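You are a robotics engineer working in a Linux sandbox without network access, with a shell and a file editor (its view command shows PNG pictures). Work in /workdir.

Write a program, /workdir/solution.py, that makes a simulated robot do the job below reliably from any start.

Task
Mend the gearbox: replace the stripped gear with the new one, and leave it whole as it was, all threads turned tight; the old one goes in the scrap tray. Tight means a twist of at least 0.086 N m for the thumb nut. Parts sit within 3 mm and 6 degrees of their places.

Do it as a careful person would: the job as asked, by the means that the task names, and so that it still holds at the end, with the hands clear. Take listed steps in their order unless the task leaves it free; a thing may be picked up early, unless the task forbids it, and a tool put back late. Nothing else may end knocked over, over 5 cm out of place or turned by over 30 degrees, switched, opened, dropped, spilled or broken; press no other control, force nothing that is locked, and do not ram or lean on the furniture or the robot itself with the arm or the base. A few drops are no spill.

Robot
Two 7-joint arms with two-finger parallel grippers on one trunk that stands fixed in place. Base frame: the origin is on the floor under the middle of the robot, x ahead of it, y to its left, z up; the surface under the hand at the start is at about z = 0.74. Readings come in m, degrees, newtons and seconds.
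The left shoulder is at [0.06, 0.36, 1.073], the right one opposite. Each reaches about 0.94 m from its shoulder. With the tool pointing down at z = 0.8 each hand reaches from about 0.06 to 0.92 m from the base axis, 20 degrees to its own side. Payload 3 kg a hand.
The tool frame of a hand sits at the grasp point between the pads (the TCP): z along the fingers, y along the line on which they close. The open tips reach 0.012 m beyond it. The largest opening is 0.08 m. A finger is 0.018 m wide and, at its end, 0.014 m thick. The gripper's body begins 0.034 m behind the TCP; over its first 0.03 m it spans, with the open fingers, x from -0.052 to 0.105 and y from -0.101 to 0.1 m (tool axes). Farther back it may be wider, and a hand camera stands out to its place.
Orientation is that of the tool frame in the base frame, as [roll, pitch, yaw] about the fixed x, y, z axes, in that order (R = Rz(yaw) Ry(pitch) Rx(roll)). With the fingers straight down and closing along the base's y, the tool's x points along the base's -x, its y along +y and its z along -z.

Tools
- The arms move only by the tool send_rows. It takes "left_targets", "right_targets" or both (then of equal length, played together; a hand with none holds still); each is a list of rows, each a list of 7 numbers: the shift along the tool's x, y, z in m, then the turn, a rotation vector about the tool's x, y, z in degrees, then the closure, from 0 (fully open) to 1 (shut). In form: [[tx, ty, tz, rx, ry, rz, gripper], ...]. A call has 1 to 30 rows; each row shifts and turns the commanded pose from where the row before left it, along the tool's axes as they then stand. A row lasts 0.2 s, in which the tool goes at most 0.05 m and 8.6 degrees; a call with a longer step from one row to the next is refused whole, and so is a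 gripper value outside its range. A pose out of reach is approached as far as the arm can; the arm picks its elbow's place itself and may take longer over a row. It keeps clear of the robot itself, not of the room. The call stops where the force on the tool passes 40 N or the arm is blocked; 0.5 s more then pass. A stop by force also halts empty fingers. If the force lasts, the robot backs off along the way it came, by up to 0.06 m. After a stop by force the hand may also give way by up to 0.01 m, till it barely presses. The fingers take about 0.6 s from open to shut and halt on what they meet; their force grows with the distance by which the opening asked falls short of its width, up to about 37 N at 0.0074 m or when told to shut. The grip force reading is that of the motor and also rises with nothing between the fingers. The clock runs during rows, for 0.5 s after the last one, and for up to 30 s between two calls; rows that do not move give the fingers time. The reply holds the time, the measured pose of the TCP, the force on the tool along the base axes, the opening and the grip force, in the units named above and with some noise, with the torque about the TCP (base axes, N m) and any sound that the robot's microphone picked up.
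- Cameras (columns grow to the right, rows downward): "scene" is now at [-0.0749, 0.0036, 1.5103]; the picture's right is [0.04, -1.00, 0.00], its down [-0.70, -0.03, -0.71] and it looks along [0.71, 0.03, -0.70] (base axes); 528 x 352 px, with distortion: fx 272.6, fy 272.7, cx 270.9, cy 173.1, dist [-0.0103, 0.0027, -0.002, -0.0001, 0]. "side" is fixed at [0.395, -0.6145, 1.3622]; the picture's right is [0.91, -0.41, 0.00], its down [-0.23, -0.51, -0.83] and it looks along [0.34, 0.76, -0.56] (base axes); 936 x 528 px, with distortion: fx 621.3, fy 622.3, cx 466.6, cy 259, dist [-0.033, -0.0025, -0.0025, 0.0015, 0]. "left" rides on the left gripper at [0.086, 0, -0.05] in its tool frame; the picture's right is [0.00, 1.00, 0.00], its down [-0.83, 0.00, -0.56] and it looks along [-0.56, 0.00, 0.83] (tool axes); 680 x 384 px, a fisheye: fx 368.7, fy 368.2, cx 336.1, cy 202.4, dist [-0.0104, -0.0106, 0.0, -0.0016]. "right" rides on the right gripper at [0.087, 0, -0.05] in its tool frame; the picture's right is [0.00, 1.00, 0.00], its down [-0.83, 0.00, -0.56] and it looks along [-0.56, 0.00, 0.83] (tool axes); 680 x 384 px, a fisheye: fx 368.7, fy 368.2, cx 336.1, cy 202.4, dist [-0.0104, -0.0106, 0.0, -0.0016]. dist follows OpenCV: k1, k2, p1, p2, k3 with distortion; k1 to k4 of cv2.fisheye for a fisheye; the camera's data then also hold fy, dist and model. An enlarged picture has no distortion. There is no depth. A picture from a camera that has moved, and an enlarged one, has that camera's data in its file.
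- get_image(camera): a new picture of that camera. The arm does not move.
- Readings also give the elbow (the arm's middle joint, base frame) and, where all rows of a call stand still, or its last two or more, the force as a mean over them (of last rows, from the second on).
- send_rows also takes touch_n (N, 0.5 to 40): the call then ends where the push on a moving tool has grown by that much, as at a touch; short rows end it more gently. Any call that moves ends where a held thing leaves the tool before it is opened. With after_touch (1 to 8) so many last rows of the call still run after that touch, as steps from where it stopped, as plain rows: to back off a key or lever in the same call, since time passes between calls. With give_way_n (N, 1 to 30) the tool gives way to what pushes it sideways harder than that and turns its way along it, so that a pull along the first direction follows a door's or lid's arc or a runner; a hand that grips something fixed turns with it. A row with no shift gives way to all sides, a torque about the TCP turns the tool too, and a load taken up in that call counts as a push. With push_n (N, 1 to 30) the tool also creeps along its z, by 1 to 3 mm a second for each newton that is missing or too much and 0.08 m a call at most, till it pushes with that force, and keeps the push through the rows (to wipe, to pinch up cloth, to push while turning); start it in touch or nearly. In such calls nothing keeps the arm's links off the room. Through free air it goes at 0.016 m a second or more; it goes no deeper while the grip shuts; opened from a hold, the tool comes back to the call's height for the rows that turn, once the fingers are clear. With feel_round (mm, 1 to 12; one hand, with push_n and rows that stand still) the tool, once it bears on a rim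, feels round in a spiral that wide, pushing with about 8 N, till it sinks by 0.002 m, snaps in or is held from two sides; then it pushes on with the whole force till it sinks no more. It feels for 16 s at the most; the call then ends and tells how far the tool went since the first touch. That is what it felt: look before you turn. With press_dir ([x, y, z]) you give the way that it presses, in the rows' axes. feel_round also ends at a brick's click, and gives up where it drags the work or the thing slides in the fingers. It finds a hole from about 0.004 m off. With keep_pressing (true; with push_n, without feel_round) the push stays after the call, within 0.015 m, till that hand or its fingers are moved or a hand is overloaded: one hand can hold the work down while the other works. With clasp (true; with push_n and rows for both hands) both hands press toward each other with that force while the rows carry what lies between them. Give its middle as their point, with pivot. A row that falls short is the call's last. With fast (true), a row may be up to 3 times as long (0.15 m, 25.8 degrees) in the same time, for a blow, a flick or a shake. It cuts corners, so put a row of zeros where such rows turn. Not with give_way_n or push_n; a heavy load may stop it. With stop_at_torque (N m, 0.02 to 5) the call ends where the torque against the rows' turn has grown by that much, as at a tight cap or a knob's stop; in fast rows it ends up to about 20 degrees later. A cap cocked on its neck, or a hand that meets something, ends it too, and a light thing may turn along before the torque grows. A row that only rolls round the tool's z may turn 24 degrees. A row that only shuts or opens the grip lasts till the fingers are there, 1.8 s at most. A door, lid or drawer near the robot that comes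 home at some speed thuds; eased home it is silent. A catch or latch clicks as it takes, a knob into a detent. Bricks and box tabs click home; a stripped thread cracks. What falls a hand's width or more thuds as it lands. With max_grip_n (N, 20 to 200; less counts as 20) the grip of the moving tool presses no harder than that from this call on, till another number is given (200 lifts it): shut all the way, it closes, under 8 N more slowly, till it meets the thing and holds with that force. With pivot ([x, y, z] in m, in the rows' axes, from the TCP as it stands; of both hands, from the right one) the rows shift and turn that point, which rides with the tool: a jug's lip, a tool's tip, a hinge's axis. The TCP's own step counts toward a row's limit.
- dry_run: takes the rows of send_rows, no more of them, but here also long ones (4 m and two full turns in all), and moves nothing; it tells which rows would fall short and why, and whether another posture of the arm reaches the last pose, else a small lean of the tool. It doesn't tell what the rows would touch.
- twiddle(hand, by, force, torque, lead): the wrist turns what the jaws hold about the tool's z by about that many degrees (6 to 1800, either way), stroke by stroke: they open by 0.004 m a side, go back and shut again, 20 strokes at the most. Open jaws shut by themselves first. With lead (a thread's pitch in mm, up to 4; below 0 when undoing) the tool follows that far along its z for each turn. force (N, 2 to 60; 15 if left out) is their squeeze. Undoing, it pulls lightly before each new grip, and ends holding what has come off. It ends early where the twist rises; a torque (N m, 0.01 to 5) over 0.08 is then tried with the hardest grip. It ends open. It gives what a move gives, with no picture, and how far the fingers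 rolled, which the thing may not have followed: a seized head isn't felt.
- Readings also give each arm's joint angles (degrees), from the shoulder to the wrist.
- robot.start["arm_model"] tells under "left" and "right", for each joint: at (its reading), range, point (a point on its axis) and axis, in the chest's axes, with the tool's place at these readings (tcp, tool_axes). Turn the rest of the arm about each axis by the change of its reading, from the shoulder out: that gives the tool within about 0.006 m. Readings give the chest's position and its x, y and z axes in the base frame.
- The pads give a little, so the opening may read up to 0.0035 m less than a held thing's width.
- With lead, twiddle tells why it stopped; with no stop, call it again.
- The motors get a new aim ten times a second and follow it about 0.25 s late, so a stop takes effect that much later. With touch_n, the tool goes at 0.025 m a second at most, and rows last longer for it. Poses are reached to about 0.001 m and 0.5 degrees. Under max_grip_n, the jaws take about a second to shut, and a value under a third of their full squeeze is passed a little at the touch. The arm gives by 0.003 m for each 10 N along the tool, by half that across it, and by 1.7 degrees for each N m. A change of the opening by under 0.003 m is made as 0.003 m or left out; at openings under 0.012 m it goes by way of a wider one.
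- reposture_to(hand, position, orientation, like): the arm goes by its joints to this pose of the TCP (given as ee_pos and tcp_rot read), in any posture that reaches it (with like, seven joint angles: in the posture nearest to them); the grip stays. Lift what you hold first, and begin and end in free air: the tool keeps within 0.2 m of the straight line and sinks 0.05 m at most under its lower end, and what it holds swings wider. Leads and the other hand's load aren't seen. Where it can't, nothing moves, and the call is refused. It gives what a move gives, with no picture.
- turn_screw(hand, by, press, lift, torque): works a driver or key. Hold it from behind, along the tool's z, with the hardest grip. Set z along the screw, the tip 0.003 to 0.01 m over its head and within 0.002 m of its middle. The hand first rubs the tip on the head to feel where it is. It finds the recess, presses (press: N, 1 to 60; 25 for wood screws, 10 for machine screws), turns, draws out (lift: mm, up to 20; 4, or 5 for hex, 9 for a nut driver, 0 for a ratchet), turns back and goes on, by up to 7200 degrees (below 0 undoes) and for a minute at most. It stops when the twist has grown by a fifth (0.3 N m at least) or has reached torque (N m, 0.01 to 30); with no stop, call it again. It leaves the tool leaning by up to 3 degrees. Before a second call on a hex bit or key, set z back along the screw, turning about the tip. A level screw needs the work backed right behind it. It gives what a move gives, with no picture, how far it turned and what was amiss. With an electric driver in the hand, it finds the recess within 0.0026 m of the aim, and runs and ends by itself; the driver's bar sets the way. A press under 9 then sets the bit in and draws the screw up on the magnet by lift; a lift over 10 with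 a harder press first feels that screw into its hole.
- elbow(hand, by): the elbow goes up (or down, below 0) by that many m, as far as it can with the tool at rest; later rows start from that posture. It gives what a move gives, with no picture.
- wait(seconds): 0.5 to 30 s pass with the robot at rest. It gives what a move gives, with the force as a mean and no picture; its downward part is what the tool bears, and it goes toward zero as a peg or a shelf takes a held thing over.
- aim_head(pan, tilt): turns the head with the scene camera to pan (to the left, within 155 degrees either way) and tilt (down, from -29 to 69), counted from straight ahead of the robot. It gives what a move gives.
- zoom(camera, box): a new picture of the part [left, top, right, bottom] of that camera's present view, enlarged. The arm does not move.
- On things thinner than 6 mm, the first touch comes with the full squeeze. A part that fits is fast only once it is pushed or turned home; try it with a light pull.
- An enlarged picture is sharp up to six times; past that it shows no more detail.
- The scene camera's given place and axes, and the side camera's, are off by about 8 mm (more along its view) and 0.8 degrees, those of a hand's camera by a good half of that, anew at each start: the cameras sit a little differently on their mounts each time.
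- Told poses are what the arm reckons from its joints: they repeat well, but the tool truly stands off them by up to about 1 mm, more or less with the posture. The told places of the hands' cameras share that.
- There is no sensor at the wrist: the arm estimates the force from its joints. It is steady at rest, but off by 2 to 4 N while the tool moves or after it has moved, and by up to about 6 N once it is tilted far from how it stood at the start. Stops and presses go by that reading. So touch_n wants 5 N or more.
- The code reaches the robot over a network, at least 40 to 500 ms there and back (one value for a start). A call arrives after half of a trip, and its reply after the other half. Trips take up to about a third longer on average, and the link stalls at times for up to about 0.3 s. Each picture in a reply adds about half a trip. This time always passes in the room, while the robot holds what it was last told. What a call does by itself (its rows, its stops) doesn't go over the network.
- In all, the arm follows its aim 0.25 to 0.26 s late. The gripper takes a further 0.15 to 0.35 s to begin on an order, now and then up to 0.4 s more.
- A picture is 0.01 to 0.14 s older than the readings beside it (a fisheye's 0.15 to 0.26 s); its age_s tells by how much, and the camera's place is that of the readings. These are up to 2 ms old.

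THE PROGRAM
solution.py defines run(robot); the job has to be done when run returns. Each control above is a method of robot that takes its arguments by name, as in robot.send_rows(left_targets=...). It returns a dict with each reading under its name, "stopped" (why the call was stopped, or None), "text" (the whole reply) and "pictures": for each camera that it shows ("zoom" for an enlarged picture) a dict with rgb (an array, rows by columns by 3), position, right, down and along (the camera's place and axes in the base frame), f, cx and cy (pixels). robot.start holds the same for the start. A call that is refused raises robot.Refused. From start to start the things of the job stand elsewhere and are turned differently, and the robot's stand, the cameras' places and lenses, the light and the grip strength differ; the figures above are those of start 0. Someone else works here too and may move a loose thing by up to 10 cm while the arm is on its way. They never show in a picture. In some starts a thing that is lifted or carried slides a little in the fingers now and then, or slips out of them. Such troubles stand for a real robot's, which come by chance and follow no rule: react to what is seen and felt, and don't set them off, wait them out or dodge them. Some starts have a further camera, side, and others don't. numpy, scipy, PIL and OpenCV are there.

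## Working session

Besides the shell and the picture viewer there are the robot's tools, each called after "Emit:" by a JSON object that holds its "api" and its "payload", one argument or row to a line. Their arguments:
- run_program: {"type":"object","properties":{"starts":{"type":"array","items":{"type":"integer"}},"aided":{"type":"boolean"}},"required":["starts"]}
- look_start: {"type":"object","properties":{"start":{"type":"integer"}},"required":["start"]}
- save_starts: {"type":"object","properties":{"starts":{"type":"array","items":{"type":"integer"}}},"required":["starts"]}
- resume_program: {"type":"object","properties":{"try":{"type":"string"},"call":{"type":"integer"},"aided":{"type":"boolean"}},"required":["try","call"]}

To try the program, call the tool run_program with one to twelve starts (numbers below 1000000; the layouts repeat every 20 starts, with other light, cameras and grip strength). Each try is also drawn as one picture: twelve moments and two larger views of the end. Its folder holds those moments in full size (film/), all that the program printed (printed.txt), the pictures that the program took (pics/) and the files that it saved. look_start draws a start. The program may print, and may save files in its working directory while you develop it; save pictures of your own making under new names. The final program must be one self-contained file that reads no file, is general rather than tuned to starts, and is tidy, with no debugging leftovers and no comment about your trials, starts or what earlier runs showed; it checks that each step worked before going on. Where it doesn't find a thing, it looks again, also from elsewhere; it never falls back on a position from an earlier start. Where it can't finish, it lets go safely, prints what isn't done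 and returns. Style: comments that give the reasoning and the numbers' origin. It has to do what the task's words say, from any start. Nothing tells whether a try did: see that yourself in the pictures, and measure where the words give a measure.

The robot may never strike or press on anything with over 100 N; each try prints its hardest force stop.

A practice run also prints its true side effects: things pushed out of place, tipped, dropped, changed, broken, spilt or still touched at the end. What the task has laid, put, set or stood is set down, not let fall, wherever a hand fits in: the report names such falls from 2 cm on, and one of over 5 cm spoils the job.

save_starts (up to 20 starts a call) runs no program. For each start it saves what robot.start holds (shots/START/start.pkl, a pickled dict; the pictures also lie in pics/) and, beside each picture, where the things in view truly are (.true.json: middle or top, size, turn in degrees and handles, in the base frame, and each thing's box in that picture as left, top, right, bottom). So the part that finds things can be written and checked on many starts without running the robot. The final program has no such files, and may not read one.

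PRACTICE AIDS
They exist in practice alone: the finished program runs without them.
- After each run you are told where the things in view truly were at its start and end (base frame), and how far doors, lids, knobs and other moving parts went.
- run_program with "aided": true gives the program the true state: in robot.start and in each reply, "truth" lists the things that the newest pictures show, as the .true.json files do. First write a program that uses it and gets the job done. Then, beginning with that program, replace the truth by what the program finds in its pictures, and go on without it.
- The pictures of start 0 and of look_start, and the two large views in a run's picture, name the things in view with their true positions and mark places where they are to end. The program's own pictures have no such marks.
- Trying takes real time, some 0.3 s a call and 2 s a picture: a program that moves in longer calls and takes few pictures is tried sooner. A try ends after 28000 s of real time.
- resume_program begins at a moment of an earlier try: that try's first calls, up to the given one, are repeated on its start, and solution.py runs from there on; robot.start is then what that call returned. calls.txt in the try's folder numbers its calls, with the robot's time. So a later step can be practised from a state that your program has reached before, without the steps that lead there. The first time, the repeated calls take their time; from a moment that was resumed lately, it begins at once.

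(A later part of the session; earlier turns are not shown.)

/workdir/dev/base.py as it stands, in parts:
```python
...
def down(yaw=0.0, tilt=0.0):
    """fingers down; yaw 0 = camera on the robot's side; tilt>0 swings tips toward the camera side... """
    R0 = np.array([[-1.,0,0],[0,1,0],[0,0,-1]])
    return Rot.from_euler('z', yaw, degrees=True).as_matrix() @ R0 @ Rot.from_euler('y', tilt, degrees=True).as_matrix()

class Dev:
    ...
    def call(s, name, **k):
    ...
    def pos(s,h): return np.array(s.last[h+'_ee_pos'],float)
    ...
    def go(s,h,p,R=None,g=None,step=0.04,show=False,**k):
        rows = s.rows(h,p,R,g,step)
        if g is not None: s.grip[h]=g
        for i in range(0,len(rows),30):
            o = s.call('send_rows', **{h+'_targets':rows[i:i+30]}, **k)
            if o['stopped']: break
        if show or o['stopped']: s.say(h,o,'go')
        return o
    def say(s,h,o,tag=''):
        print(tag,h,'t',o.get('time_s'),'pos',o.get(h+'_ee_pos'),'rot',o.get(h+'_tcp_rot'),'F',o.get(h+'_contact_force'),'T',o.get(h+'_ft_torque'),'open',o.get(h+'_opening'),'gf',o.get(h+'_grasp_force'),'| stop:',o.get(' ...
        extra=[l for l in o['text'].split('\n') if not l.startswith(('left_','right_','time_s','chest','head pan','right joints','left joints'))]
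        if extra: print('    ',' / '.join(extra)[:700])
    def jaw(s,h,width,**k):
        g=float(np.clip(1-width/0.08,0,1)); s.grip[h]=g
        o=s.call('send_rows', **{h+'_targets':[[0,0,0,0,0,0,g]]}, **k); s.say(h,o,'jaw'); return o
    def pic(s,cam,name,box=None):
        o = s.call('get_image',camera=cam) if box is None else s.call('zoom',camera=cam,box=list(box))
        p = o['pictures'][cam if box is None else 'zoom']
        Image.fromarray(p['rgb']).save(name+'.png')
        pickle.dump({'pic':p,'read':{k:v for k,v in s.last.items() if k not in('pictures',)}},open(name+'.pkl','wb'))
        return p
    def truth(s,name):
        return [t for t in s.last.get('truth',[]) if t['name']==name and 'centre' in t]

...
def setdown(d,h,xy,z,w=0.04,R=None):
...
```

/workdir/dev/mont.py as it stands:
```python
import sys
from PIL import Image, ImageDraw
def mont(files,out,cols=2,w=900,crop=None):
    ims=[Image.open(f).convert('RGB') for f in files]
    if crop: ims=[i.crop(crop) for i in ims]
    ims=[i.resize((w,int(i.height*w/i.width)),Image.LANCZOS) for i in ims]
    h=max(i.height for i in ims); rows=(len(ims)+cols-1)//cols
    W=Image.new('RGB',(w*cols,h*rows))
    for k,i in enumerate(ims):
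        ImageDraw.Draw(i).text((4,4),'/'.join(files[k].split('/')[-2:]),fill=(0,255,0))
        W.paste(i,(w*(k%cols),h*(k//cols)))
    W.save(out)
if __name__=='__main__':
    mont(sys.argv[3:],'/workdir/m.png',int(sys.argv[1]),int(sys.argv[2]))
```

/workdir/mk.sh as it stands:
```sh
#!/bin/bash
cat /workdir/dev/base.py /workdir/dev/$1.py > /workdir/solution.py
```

```bash
cd /workdir/runs/006_start0; cut -c1-1500 printed.txt;  python3 ../../dev/mont.py 3 600 d0.png d2.png d3.png d4.png d5.png d6.png d7.png d8.png d9.png
```

```text
go right t 128.2 pos [0.5198, -0.1183, 0.7581] rot [-179.8, 0.0, -90.4] F [0.6, -1.5, 0.1] T [0.19, -0.05, 0.04] open 0.018 gf 17.4 | stop: stopped in row 3 (right hand): the force on the tool changed by as much as was asked; the commanded pose now lies on the row's line, as far along as the tool got
     stopped in row 3 (right hand): the force on the tool changed by as much as was asked; the commanded pose now lies on the row's line, as far along as the tool got
jaw right t 129.7 pos [0.5199, -0.1183, 0.7581] rot [-179.8, 0.0, -90.4] F [0.7, -1.4, 0.1] T [0.16, -0.04, 0.04] open 0.04 gf 0.0 | stop: None
[{'name': 'thumb nut', 'centre': [0.52, -0.119, 0.746], 'size': [0.018, 0.018, 0.012], 'yaw': -135.0, 'tilt': 0, 'foot_top_z': [0.74, 0.752]}, {'name': 'thumb nut', 'centre': [0.692, -0.049, 0.852], 'size': [0.018, 0.018, 0.012], 'yaw': -90.0, 'tilt': 0, 'foot_top_z': [0.846, 0.858]}]
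go right t 139.7 pos [0.6913, -0.0488, 0.8592] rot [179.9, -0.3, 120.2] F [0.0, 0.0, 2.1] T [-0.14, 0.0, 0.19] open 0.04 gf 0.0 | stop: None
go right t 202.3 pos [0.6919, -0.0496, 0.8989] rot [-179.7, 0.0, 47.9] F [0.6, -0.4, -3.2] T [0.09, 0.15, -0.02] open 0.0192 gf 17.3 | stop: None
go right t 214.4 pos [0.4698, -0.1187, 0.7572] rot [-180.0, 0.2, -89.7] F [-0.6, -0.2, 0.0] T [0.11, -0.17, 0.08] open 0.0192 gf 18.0 | stop: stopped in row 6 (right hand): the force on the tool changed by as much as was asked; the commanded pose now lies on the row's line, as far along as the tool got
     stopped in row 6 (right hand): the force on the tool changed by as much as was asked; the commanded pose now lies on the row's line, as far along as the tool got
jaw right t 216.1 pos [0.4699, -0.1187, 0.7572] rot [-180.0, 0.2, -89.7] F [-0.6, -0.2, 0.0] T [0.11, -0.18, 0.08] open 0.04 gf 0.0 | stop: None
[{'name': 'thumb nut', 'centre': [0.52, -0.119, 0.746], 'size': [0.018, 0.018, 0.012], 'yaw': -135.0, 'tilt': 0, 'foot_top_z': [0.74, 0.752]}, {'name': 'thumb nut', 'centre': [0.47, -0.119, 0.746], 'size': [0.018, 0.018, 0.012], 'yaw': -103.0, 'tilt': 0, 'foot_top_z': [0.74, 0.752]}]
go right t 224.3 pos [0.692, 0.0031, 0.8382] rot [180.0, 0.0, -90.4] F [-0.3, 0.1, -0.4] T [-0.01, -0.03, 0.01] open 0.08 gf 0.1 | stop: None
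jaw right t 226.5 pos [0.6918, 0.0031, 0.8382] rot [180.0, 0.0, -90.4] F [-0.4, 0.0, -0.4] T [-0.09, 0.02, -0.01] open 0.0558 gf 28.3 | stop: None
go right t 230.8 pos [0.6921, 0.0033, 0.9007] rot [180.0, 0.0, -90.4] F [-0.5, -0.5, -2.7] T [0.02, -0.09, 0.01] open 0.0558 gf 28.0 | stop: None
go right t 243.2 pos [0.5007, 0.0303, 0.7663] rot [180.0, 0.0, -90.4] F [0.5, 0.8, 1.3] T [0.03, 0.08, 0.06] open 0.0558 gf 28.0 | stop: stopped in row 7 (right hand): the force on the tool changed by as much as was asked; the commanded pose now lies on the row's line, as far along as the tool got
     stopped in row 7 (right hand): the force on the tool changed by as much as was asked; the commanded pose now lies on the row's line, as far along as the tool got
jaw right t 244.7 pos [0.5007, 0.0303, 0.7664] rot [180.0, 0.0, -90.4] F [0.8, 0.6, 1.3] T [0.1, 0.09, 0.06] open 0.0797 gf 0.0 | stop: None
[{'name': 'new gear', 'centre': [0.648, 0.153, 0.754], 'size': [0.037, 0.037, 0.028], 'yaw': 41.0, 'tilt': 0, 'foot_top_z': [0.74, 0.768]}, {'name': 'output gear', 'centre': [0.692, -0.017, 0.823], 'size': [0.041, 0.041, 0.017], 'yaw': -90.0, 'tilt': 0, 'foot_top_z': [0.815, 0.832]}, {'name': 'brass spacer', 'centre': [0.692, -0.017, 0.837], 'size': [0.013, 0.013, 0.01], 'yaw': -90.0, 'tilt': 0, 'foot_top_z': [0.832, 0.842]}, {'name': 'gearbox cover', 'centre': [0.501, 0.031, 0.757], 'size': [0.124, 0.056, 0.034], 'yaw': -90.0, 'tilt': 0, 'foot_top_z': [0.74, 0.774]}, {'name': 'thumb nut', 'centre': [0.52, -0.119, 0.746], 'size': [0.018, 0.018, 0.012], 'yaw': -135.0, 'tilt': 0, 'foot_top_z': [0.74, 0.752]}, {'name': 'thumb nut', 'centre': [0.47, -0.119, 0.746], 'size': [0.018, 0.018, 0.012], 'yaw': -103.0, 'tilt': 0, 'foot_top_z': [0.74, 0.752]}, {'name': 'stripped gear', 'centre': [0.692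, 0.013, 0.819], 'size': [0.037, 0.037, 0.028], 'yaw': -90.0, 'tilt': 0, 'foot_top_z': [0.805, 0.833]}, {'name': 'scrap tray', 'top': [0.644, -0.179, 0.744], 'size': [0.09, 0.09], 'yaw': 100.0}, {'name': 'scrap tray', 'centre': [0.644, -0.179, 0.751], 'size': [0.1, 0.1, 0.022], 'yaw': -80.0, 'tilt': 0, 'foot_top_z': [0.74, 0.762]}, {'name': 'spot lamp', 'centre': [0.592, 0.49, 0.765], 'size': [0.022, 0.016, 0.032], 'yaw': -90.0, 'tilt': 0, 'foot_top_z': [0.749, 0.781]}, {'name': 'spot lamp', 'centre': [0.592, 0.54, 0.765], 'size': [0.022, 0.016, 0.032], 'yaw': -90.0, 'tilt': 0, 'foot_top_z': 
[{'name': 'new gear', 'centre': [0.648, 0.153, 0.754], 'size': [0.037, 0.037, 0.028], 'yaw': 41.0, 'tilt': 0, 'foot_top_z': [0.74, 0.768]}, {'name': 'output gear', 'centre': [0.692, -0.017, 0.823], 'size': [0.041, 0.041, 0.017], 'yaw': -90.0, 'tilt': 0, 'foot_top_z': [0.815, 0.832]}, {'name': 'brass spacer', 'centre': [0.692, -0.017, 0.837], 'size': [0.013, 0.013, 0.01], 'yaw': -90.0, 'tilt': 0, 'foot_top_z': [0.832, 0.842]}, {'name': 'gearbox cover', 'centre': [0.501, 0.031, 0.757], 'size': [0.124, 0.056, 0.034], 'yaw': -90.0, 'tilt': 0, 'foot_top_z': [0.74, 0.774]}, {'name': 'thumb nut', 'centre': [0.52, -0.119, 0.746], 'size': [0.018, 0.018, 0.012], 'yaw': -135.0, 'tilt': 0, 'foot_top_z': [0.74, 0.752]}, {'name': 'thumb nut', 'centre': [0.47, -0.119, 0.746], 'size': [0.018, 0.018, 0.012], 'yaw': -103.0, 'tilt': 0, 'foot_top_z': [0.74, 0.752]}, {'name': 'stripped gear', 'centre': [0.692, 0.013, 0.819], 'size': [0.037, 0.037, 0.028], 'yaw': -90.0, 'tilt': 0, 'foot_top_z': [0.805, 0.833]}, {'name': 'scrap tray', 'top': [0.644, -0.179, 0.744], 'size': [0.09, 0.09], 'yaw': 100.0}, {'name': 'scrap tray', 'centre': [0.644, -0.179, 0.751], 'size': [0.1, 0.1, 0.022], 'yaw': -80.0, 'tilt':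 0, 'foot_top_z': [0.74, 0.762]}, {'name': 'gearbox leaflet', 'centre': [1.011, -0.041, 0.873], 'size': [0.42, 0.193, 0.265], 'yaw': -93.0, 'tilt': 0, 'foot_top_z': [0.74, 1.005]}, {'name': 'inner ring', 'centre': [0.68, -0.306, 0.753], 'size': [0.053, 0.053, 0.026], 'yaw': -90.0, 'tilt': 0, 'foot_
[{'name': 'new gear', 'centre': [0.648, 0.153, 0.754], 'size': [0.037, 0.037, 0.028], 'yaw': 41.0, 'tilt': 0, 'foot_top_z': [0.74, 0.768]}, {'name': 'output gear', 'centre': [0.692, -0.017, 0.823], 'size': [0.041, 0.041, 0.017], 'yaw': -90.0, 'tilt': 0, 'foot_top_z': [0.815, 0.832]}, {'name': 'brass spacer', 'centre': [0.692, -0.017, 0.837], 'size': [0.013, 0.013, 0.01], 'yaw': -90.0, 'tilt': 0, 'foot_top_z': [0.832, 0.842]}, {'name': 'gearbox cover', 'centre': [0.501, 0.031, 0.757], 'size': [0.124, 0.056, 0.034], 'yaw': -90.0, 'tilt': 0, 'foot_top_z': [0.74, 0.774]}, {'name': 'thumb nut', 'centre': [0.52, -0.119, 0.746], 'size': [0.018, 0.018, 0.012], 'yaw': -135.0, 'tilt': 0, 'foot_top_z': [0.74, 0.752]}, {'name': 'thumb nut', 'centre': [0.47, -0.119, 0.746], 'size': [0.018, 0.018, 0.012], 'yaw': -103.0, 'tilt': 0, 'foot_top_z': [0.74, 0.752]}, {'name': 'stripped gear', 'centre': [0.692, 0.013, 0.819], 'size': [0.037, 0.037, 0.028], 'yaw': -90.0, 'tilt': 0, 'foot_top_z': [0.805, 0.833]}, {'name': 'scrap tray', 'top': [0.644, -0.179, 0.744], 'size': [0.09, 0.09], 'yaw': 100.0}, {'name': 'scrap tray', 'centre': [0.644, -0.179, 0.751], 'size': [0.1, 0.1, 0.022], 'yaw': -80.0, 'tilt': 0, 'foot_top_z': [0.74, 0.762]}, {'name': 'inner ring', 'centre': [0.68, -0.306, 0.753], 'size': [0.053, 0.053, 0.026], 'yaw': -90.0, 'tilt': 0, 'foot_top_z': [0.74, 0.766]}, {'name': 'rear rim half', 'centre': [0.68, -0.399, 0.773], 'size': [0.06, 0.06, 0.066], 'yaw': -90.0, 'tilt': 0, 'foot_top_
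```

View /workdir/m.png

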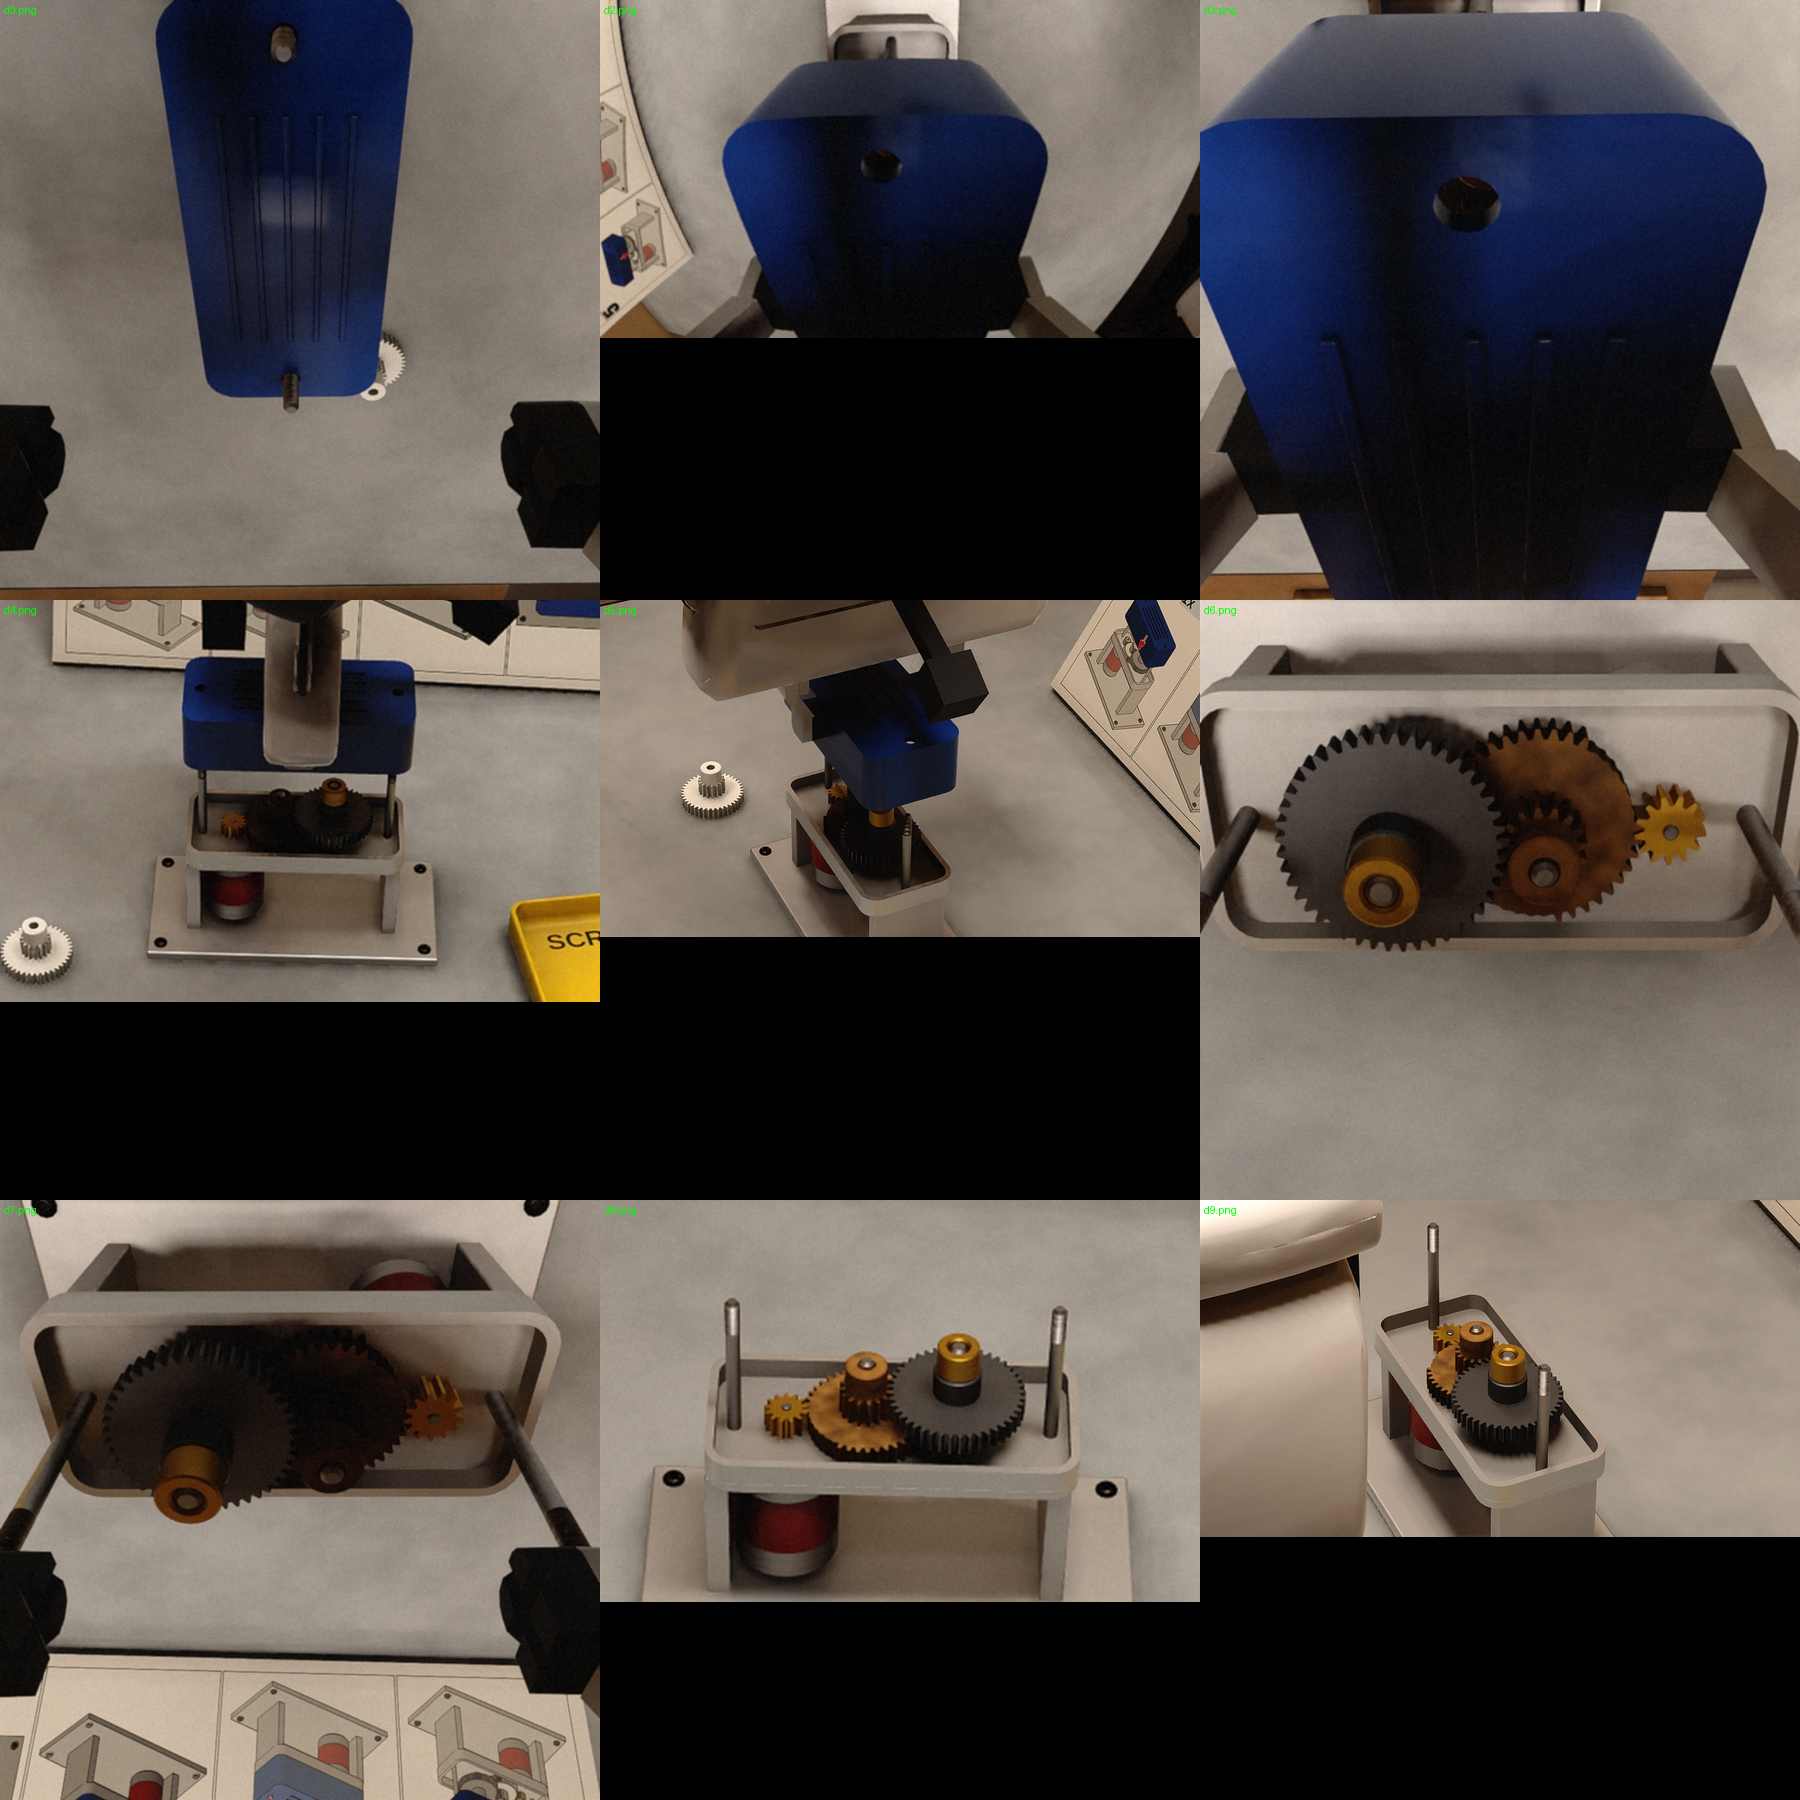

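```bash
cd /workdir; cat >> dev/base.py <<'E'

def tr(d,*names):
    print('   TRUE',[(t['name'],t['centre'],t['yaw'],t['tilt']) for n in names for t in d.truth(n)])
def take(d,h,xy,z,w=0.035,R=None,gn=25,tag=None,lift=0.045):
    R=down(90) if R is None else R
    d.go(h,[*xy,0.92],R,g=1-w/0.08)
    d.go(h,[*xy,z+0.02])
    d.go(h,[*xy,z],step=0.005,touch_n=8,show=True)
    d.jaw(h,0,max_grip_n=gn)
    if tag: d.pic(h,tag+'_a',[256,224,416,384])
    d.go(h,[*xy,z+lift],step=0.005,touch_n=10,show=True)
    if tag: d.pic(h,tag+'_b',[256,224,416,384])
E
python3 - <<'E'
s=open('/workdir/dev/base.py').read()
s=s.replace("'| stop:',o.get('stopped'))","'| stop:',(o.get('stopped') or '')[:60])").replace("'chest','head pan',","'chest','head pan','stopped in row',")
open('/workdir/dev/base.py','w').write(s)
E
cat > dev/e6.py <<'E'
def run(robot):
    d=Dev(robot); h='right'
    take(d,h,[0.692,-0.017],0.8455,tag='sp'); tr(d,'brass spacer','output gear')
    setdown(d,h,[0.42,-0.12],0.7535); tr(d,'brass spacer')
    take(d,h,[0.692,-0.017],0.8365,tag='og'); tr(d,'output gear','stripped gear')
    setdown(d,h,[0.47,-0.19],0.7615); tr(d,'output gear')
    take(d,h,[0.692,0.013],0.834,tag='sg'); tr(d,'stripped gear')
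    setdown(d,h,[0.644,-0.179],0.773); tr(d,'stripped gear')
    d.go(h,[0.692,0.004,0.93],down(0),g=0.0)
    d.pic(h,'e0',[226,60,446,280])
    d.go(h,[0.60,0.004,0.91],down(0,-25),g=0.0)
    d.pic(h,'e1',[226,60,446,280])
    d.pic('side','e2',[440,270,520,350])
    take(d,h,[0.648,0.153],0.769,tag='ng'); tr(d,'new gear')
    d.go(h,[0.648,0.153,0.92]); d.go(h,[0.692,0.013,0.92]); d.go(h,[0.692,0.013,0.868],show=True)
    d.pic(h,'e3',[256,200,416,360]); tr(d,'new gear')
    d.go(h,[0.692,0.013,0.830],step=0.002,touch_n=6,show=True)
    d.pic(h,'e4',[256,224,416,384]); tr(d,'new gear')
E
./mk.sh e6; tail -1 runs/006_start0/calls.txt
```

```text
103 262.3 s zoom
```

Emit:
{"api": "resume_program", "payload": {
  "try": "006_start0",
  "call": 103,
  "aided": true
}}

```text
start 0: the program ran to its end; ended at 367 s after 57 calls; force stops 0; side effects: gb idler is still touched; picture: runs/007_start0/film.png
truly, at the start (base frame, m): new gear middle [0.648, 0.153, 0.754], turned 41.0 degrees; gearbox cover middle [0.692, 0.004, 0.829], turned -90.0 degrees; thumb nut middle [0.692, 0.057, 0.852], turned -90.0 degrees; thumb nut middle [0.692, -0.049, 0.852], turned -90.0 degrees; scrap tray top [0.644, -0.179, 0.744], turned 100.0 degrees; scrap tray middle [0.644, -0.179, 0.751], turned -80.0 degrees; spot lamp middle [0.592, 0.49, 0.765], turned -90.0 degrees; model jerry can middle [0.659, 0.494, 0.772], turned -90.0 degrees; inner ring middle [0.68, -0.306, 0.753], turned -90.0 degrees; spot lamp middle [0.592, 0.54, 0.765], turned -90.0 degrees; rear rim half middle [0.68, -0.399, 0.773], turned -90.0 degrees; model jerry can middle [0.659, 0.562, 0.772], turned -90.0 degrees; cooler lid middle [0.737, 0.515, 0.755], turned -90.0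 degrees
truly, at the end (base frame, m): new gear middle [0.693, 0.013, 0.848], turned 41.0 degrees; output gear middle [0.469, -0.189, 0.748], turned -90.0 degrees; gearbox cover middle [0.501, 0.03, 0.757], turned -90.0 degrees; thumb nut middle [0.52, -0.12, 0.746], turned -135.0 degrees; thumb nut middle [0.47, -0.119, 0.746], turned 180.0 degrees; stripped gear middle [0.644, -0.179, 0.758], turned -90.0 degrees; scrap tray top [0.644, -0.179, 0.744], turned 100.0 degrees; scrap tray middle [0.644, -0.179, 0.751], turned -80.0 degrees; gearbox leaflet middle [1.011, -0.041, 0.873], turned -93.0 degrees; inner ring middle [0.68, -0.306, 0.753], turned -90.0 degrees; spot lamp middle [0.592, 0.49, 0.765], turned -90.0 degrees; spot lamp middle [0.592, 0.54, 0.765], turned -90.0 degrees; crawler tyre middle [0.81, -0.351, 0.76], turned -90.0 degrees; model jerry can middle [0.659, 0.494, 0.772], turned -90.0 degrees; spot lamp middle [0.592, 0.59, 0.765], turned -90.0 degrees; model jerry can middle [0.659, 0.562, 0.772], turned -90.0 degrees
f 22.3 | stop: 
go right t 300.6 pos [0.6914, -0.0177, 0.8816] rot [-180.0, 0.1, -89.9] F [-1.0, 0.8, -1.9] T [-0.21, -0.14, -0.14] open 0.0146 gf 22.8 | stop: 
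   TRUE [('output gear', [0.692, -0.017, 0.868], -90.0, 0), ('stripped gear', [0.692, 0.013, 0.819], -90.0, 0)]
go right t 309.5 pos [0.4692, -0.1901, 0.7622] rot [-179.9, 0.1, -89.9] F [-0.6, 0.3, 1.2] T [0.06, -0.2, 0.1] open 0.0146 gf 22.2 | stop: stopped in row 6 (right hand): the force on the tool changed
jaw right t 311.1 pos [0.4692, -0.1901, 0.7622] rot [-179.9, 0.1, -89.9] F [-0.5, 0.4, 1.4] T [0.06, -0.18, 0.09] open 0.0397 gf 0.1 | stop: 
   TRUE [('output gear', [0.469, -0.189, 0.748], -90.0, 0)]
go right t 318.6 pos [0.6934, 0.0131, 0.8328] rot [179.9, 0.0, -90.0] F [0.5, -0.3, 1.1] T [0.12, 0.02, 0.04] open 0.0347 gf 0.0 | stop: 
jaw right t 320.8 pos [0.6922, 0.0133, 0.8333] rot [179.8, 0.0, -89.9] F [-2.1, 2.2, -0.5] T [-0.05, 0.05, -0.03] open 0.0136 gf 22.4 | stop: 
go right t 324.7 pos [0.6933, 0.0122, 0.8781] rot [179.9, 0.0, -89.9] F [0.6, -0.3, -0.7] T [0.12, -0.03, -0.03] open 0.0136 gf 22.6 | stop: 
   TRUE [('stripped gear', [0.693, 0.012, 0.864], -90.0, 0)]
go right t 333.0 pos [0.6444, -0.1789, 0.7719] rot [179.8, 0.0, -89.9] F [-0.6, -0.7, 1.9] T [0.06, -0.16, 0.08] open 0.0136 gf 22.8 | stop: stopped in row 6 (right hand): the force on the tool changed
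jaw right t 334.5 pos [0.6444, -0.1789, 0.7719] rot [179.8, 0.0, -89.9] F [-0.6, -0.5, 1.5] T [0.03, -0.16, 0.09] open 0.0394 gf 0.0 | stop: 
   TRUE [('stripped gear', [0.644, -0.179, 0.758], -90.0, 0)]
go right t 351.8 pos [0.6497, 0.1528, 0.768] rot [-179.8, -0.1, -90.2] F [-0.9, 0.8, 2.0] T [0.0, -0.14, -0.03] open 0.0344 gf 0.1 | stop: 
jaw right t 354.1 pos [0.6498, 0.1529, 0.7672] rot [-179.8, -0.1, -90.2] F [-0.9, 0.5, 1.2] T [0.05, -0.14, 0.04] open 0.0136 gf 23.3 | stop: 
go right t 357.8 pos [0.6497, 0.1528, 0.8128] rot [-179.8, -0.1, -90.3] F [-0.1, 0.1, -0.9] T [-0.03, -0.11, -0.25] open 0.0136 gf 22.9 | stop: 
   TRUE [('new gear', [0.65, 0.153, 0.799], 41.0, 0)]
go right t 363.5 pos [0.6931, 0.0131, 0.8666] rot [-179.8, -0.1, -90.2] F [-1.1, -0.9, 0.1] T [0.04, -0.19, -0.03] open 0.0136 gf 23.2 | stop: 
   TRUE [('new gear', [0.693, 0.012, 0.853], 41.0, 0)]
go right t 366.5 pos [0.693, 0.013, 0.861] rot [-179.8, -0.1, -90.2] F [0.1, 0.7, 1.3] T [-0.01, -0.09, 0.12] open 0.0136 gf 23.4 | stop: stopped in row 6 (right hand): the force on the tool changed
   TRUE [('new gear', [0.693, 0.013, 0.848], 41.0, 0)]
```

```bash
cd /workdir/runs/007_start0; cut -c1-250 printed.txt;  python3 ../../dev/mont.py 3 600 sp_b.png og_b.png sg_b.png ng_b.png e0.png e1.png e2.png e3.png e4.png
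```

```text
go right t 269.4 pos [0.692, -0.0171, 0.8455] rot [-180.0, 0.1, -89.9] F [-0.4, -1.7, 1.1] T [0.22, -0.05, 0.1] open 0.0347 gf 0.1 | stop: 
jaw right t 271.9 pos [0.692, -0.0171, 0.8456] rot [-180.0, 0.1, -89.9] F [-0.3, -1.5, 1.2] T [0.19, -0.05, 0.11] open 0.0127 gf 19.5 | stop: 
go right t 275.5 pos [0.6915, -0.0167, 0.8906] rot [-180.0, 0.1, -89.9] F [-0.5, -0.5, -1.7] T [0.1, -0.09, -0.12] open 0.0127 gf 19.4 | stop: 
   TRUE [('brass spacer', [0.692, -0.017, 0.882], -90.0, 0), ('output gear', [0.692, -0.017, 0.823], -90.0, 0)]
go right t 284.1 pos [0.4205, -0.1197, 0.7537] rot [-180.0, 0.1, -89.9] F [-0.1, -0.9, 1.1] T [0.05, -0.14, 0.0] open 0.0127 gf 19.3 | stop: stopped in row 7 (right hand): the force on the tool changed
jaw right t 285.8 pos [0.4205, -0.1197, 0.7537] rot [-180.0, 0.1, -89.9] F [-0.1, -1.0, 0.9] T [0.05, -0.14, 0.0] open 0.0397 gf 0.0 | stop: 
   TRUE [('brass spacer', [0.421, -0.12, 0.745], -90.0, 0)]
go right t 293.6 pos [0.6917, -0.0178, 0.837] rot [-180.0, 0.1, -89.9] F [0.2, 0.0, 0.7] T [0.07, -0.06, 0.08] open 0.0347 gf 0.0 | stop: 
jaw right t 296.9 pos [0.6918, -0.018, 0.8371] rot [-179.9, 0.1, -89.9] F [0.6, -0.4, 0.2] T [0.09, -0.08, 0.05] open 0.0146 gf 22.3 | stop: 
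go right t 300.6 pos [0.6914, -0.0177, 0.8816] rot [-180.0, 0.1, -89.9] F [-1.0, 0.8, -1.9] T [-0.21, -0.14, -0.14] open 0.0146 gf 22.8 | stop: 
   TRUE [('output gear', [0.692, -0.017, 0.868], -90.0, 0), ('stripped gear', [0.692, 0.013, 0.819], -90.0, 0)]
go right t 309.5 pos [0.4692, -0.1901, 0.7622] rot [-179.9, 0.1, -89.9] F [-0.6, 0.3, 1.2] T [0.06, -0.2, 0.1] open 0.0146 gf 22.2 | stop: stopped in row 6 (right hand): the force on the tool changed
jaw right t 311.1 pos [0.4692, -0.1901, 0.7622] rot [-179.9, 0.1, -89.9] F [-0.5, 0.4, 1.4] T [0.06, -0.18, 0.09] open 0.0397 gf 0.1 | stop: 
   TRUE [('output gear', [0.469, -0.189, 0.748], -90.0, 0)]
go right t 318.6 pos [0.6934, 0.0131, 0.8328] rot [179.9, 0.0, -90.0] F [0.5, -0.3, 1.1] T [0.12, 0.02, 0.04] open 0.0347 gf 0.0 | stop: 
jaw right t 320.8 pos [0.6922, 0.0133, 0.8333] rot [179.8, 0.0, -89.9] F [-2.1, 2.2, -0.5] T [-0.05, 0.05, -0.03] open 0.0136 gf 22.4 | stop: 
go right t 324.7 pos [0.6933, 0.0122, 0.8781] rot [179.9, 0.0, -89.9] F [0.6, -0.3, -0.7] T [0.12, -0.03, -0.03] open 0.0136 gf 22.6 | stop: 
   TRUE [('stripped gear', [0.693, 0.012, 0.864], -90.0, 0)]
go right t 333.0 pos [0.6444, -0.1789, 0.7719] rot [179.8, 0.0, -89.9] F [-0.6, -0.7, 1.9] T [0.06, -0.16, 0.08] open 0.0136 gf 22.8 | stop: stopped in row 6 (right hand): the force on the tool changed
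jaw right t 334.5 pos [0.6444, -0.1789, 0.7719] rot [179.8, 0.0, -89.9] F [-0.6, -0.5, 1.5] T [0.03, -0.16, 0.09] open 0.0394 gf 0.0 | stop: 
   TRUE [('stripped gear', [0.644, -0.179, 0.758], -90.0, 0)]
go right t 351.8 pos [0.6497, 0.1528, 0.768] rot [-179.8, -0.1, -90.2] F [-0.9, 0.8, 2.0] T [0.0, -0.14, -0.03] open 0.0344 gf 0.1 | stop: 
jaw right t 354.1 pos [0.6498, 0.1529, 0.7672] rot [-179.8, -0.1, -90.2] F [-0.9, 0.5, 1.2] T [0.05, -0.14, 0.04] open 0.0136 gf 23.3 | stop: 
go right t 357.8 pos [0.6497, 0.1528, 0.8128] rot [-179.8, -0.1, -90.3] F [-0.1, 0.1, -0.9] T [-0.03, -0.11, -0.25] open 0.0136 gf 22.9 | stop: 
   TRUE [('new gear', [0.65, 0.153, 0.799], 41.0, 0)]
go right t 363.5 pos [0.6931, 0.0131, 0.8666] rot [-179.8, -0.1, -90.2] F [-1.1, -0.9, 0.1] T [0.04, -0.19, -0.03] open 0.0136 gf 23.2 | stop: 
   TRUE [('new gear', [0.693, 0.012, 0.853], 41.0, 0)]
go right t 366.5 pos [0.693, 0.013, 0.861] rot [-179.8, -0.1, -90.2] F [0.1, 0.7, 1.3] T [-0.01, -0.09, 0.12] open 0.0136 gf 23.4 | stop: stopped in row 6 (right hand): the force on the tool changed
   TRUE [('new gear', [0.693, 0.013, 0.848], 41.0, 0)]
```

View /workdir/m.png

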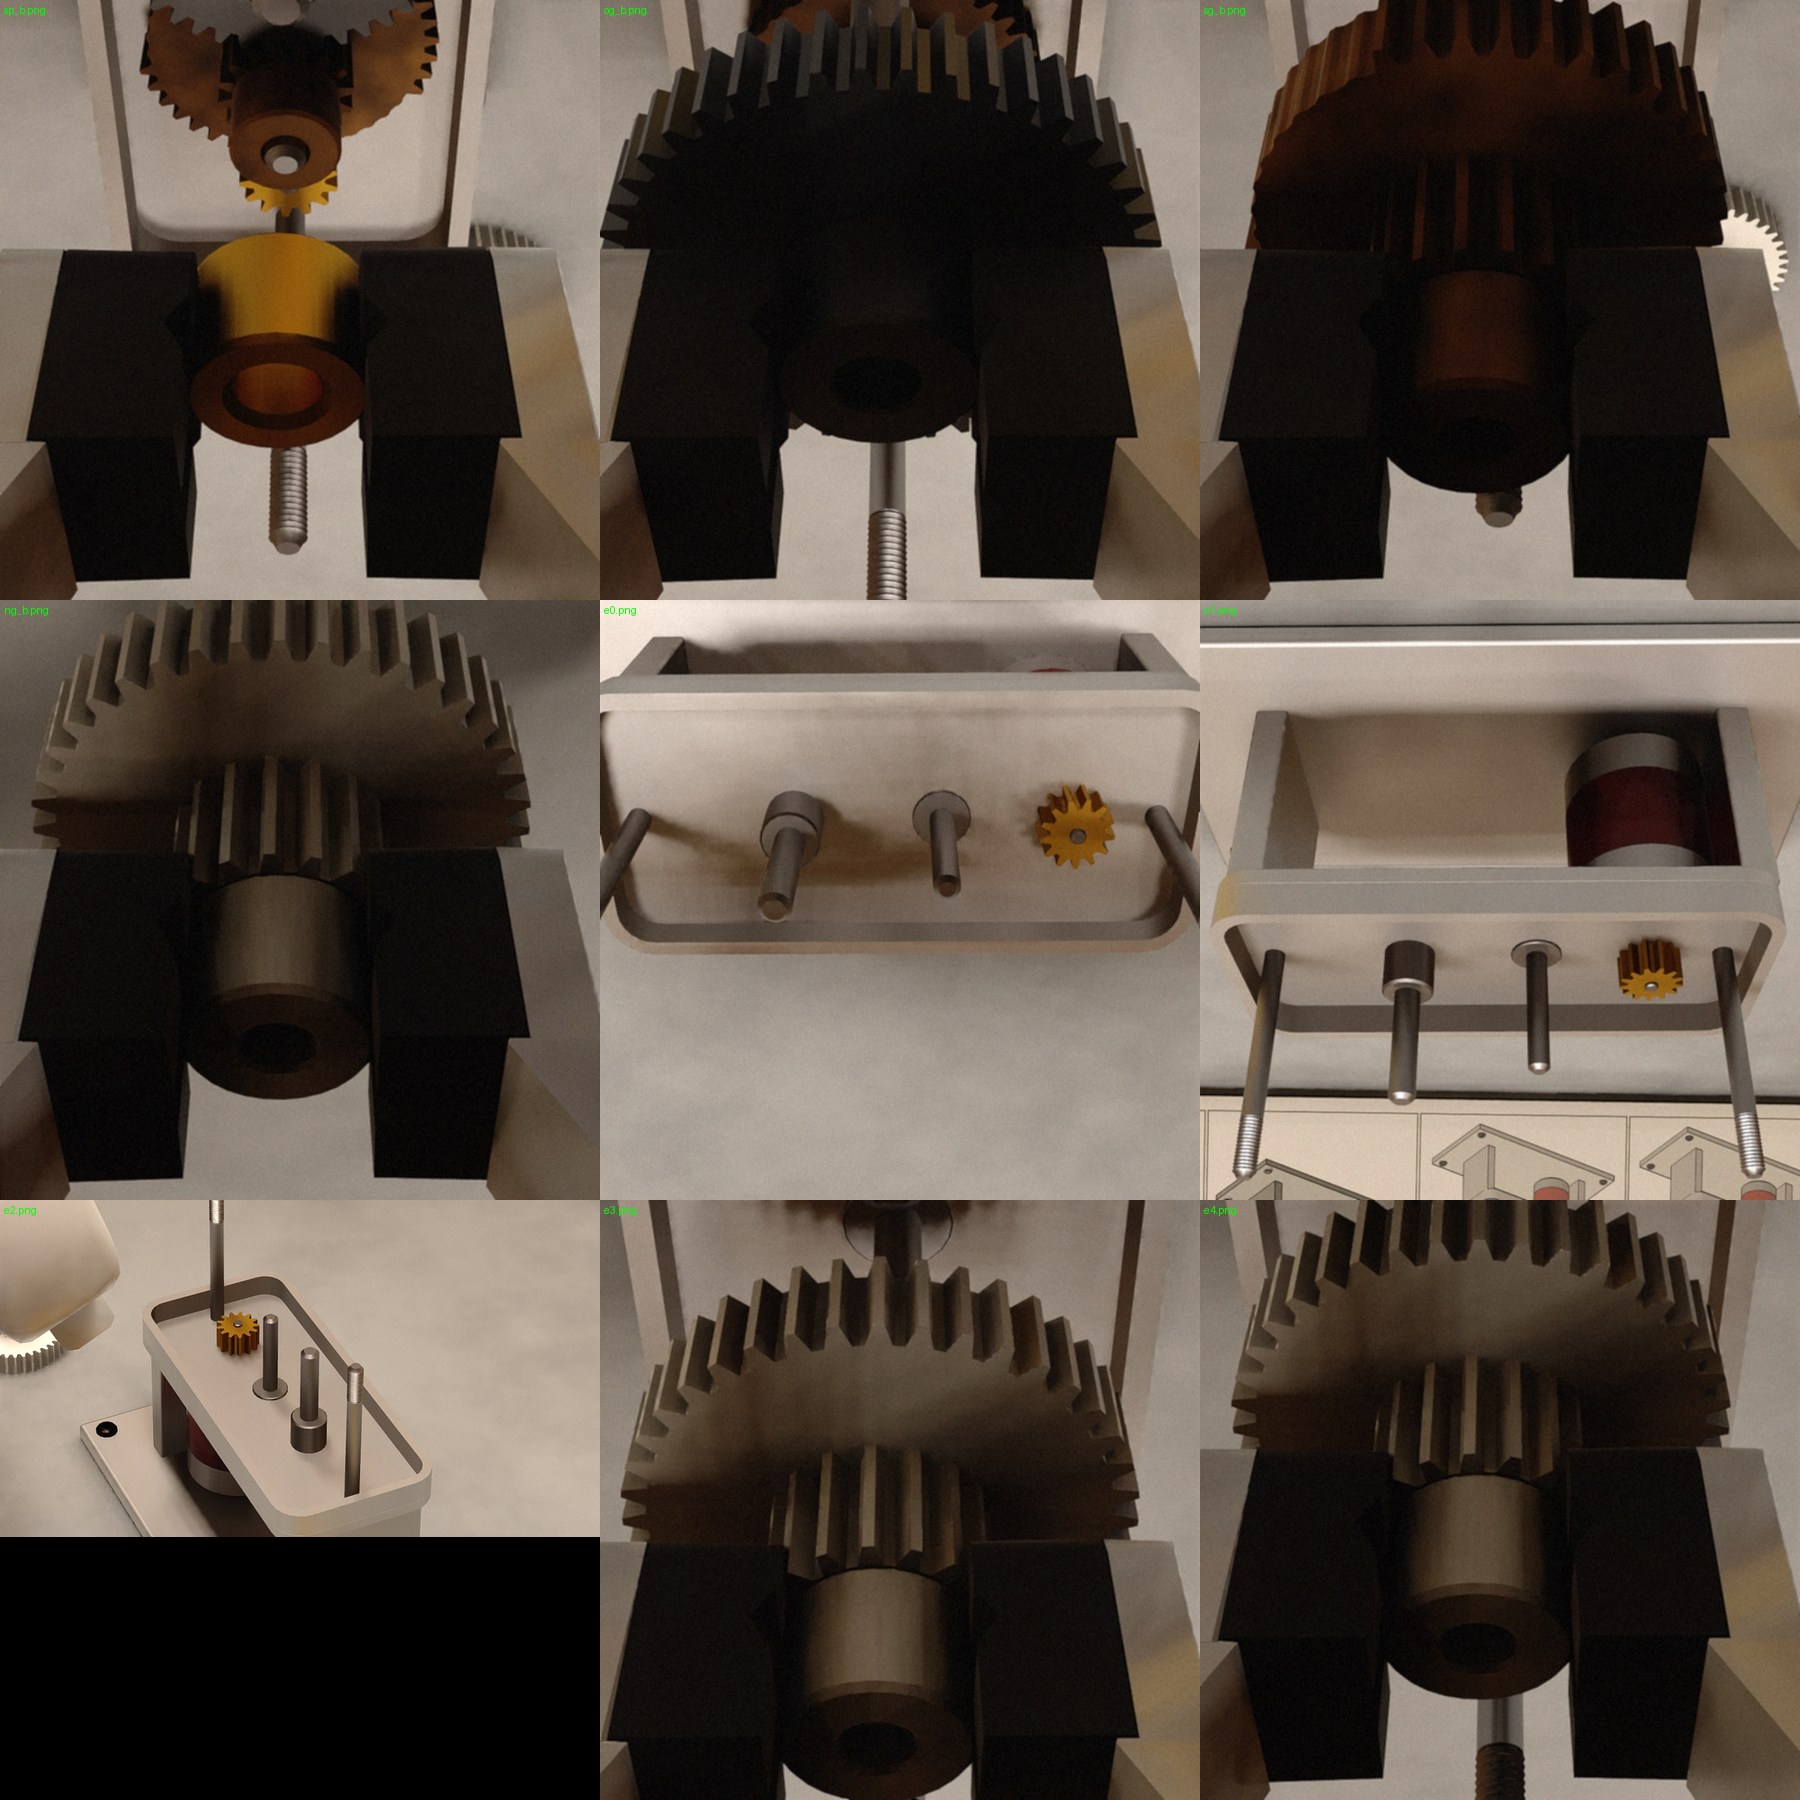

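```bash
cd /workdir; cat >> dev/base.py <<'E'

def feel(d,h,mm=3,n=8,rows=3):
    o=d.call('send_rows',**{h+'_targets':[[0]*6+[d.grip[h]]]*rows},push_n=n,feel_round=mm); d.say(h,o,'feel'); return o
E
cat > dev/e7.py <<'E'
def run(robot):
    d=Dev(robot); h='right'
    feel(d,h); tr(d,'new gear')
    d.pic(h,'f0',[256,200,416,360]); tr(d,'new gear')
    p=d.pos(h)
    if p[2]>0.836:
        d.go(h,[*p[:2],0.830],step=0.002,touch_n=6,show=True)
    d.jaw(h,0.035)
    d.go(h,[*p[:2],0.90])
    d.pic(h,'f1',[256,130,416,290]); tr(d,'new gear')
    take(d,h,[0.469,-0.189],0.762); tr(d,'output gear')
    d.go(h,[0.469,-0.189,0.92]); d.go(h,[0.692,-0.017,0.92]); d.go(h,[0.692,-0.017,0.868],show=True)
    d.go(h,[0.692,-0.017,0.833],step=0.002,touch_n=6,show=True);tr(d,'output gear')
    if d.pos(h)[2]>0.85: feel(d,h)
    p=d.pos(h)
    d.pic(h,'f2',[256,200,416,360]); tr(d,'output gear')
    if p[2]>0.839:
        d.go(h,[*p[:2],0.833],step=0.002,touch_n=6,show=True)
    d.jaw(h,0.035)
    d.go(h,[*p[:2],0.90])
    d.pic(h,'f3',[256,130,416,290]); tr(d,'new gear','output gear')
    d.pic('side','f4',[440,270,520,350])
E
./mk.sh e7; tail -1 runs/007_start0/calls.txt
```

```text
160 366.9 s zoom
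```

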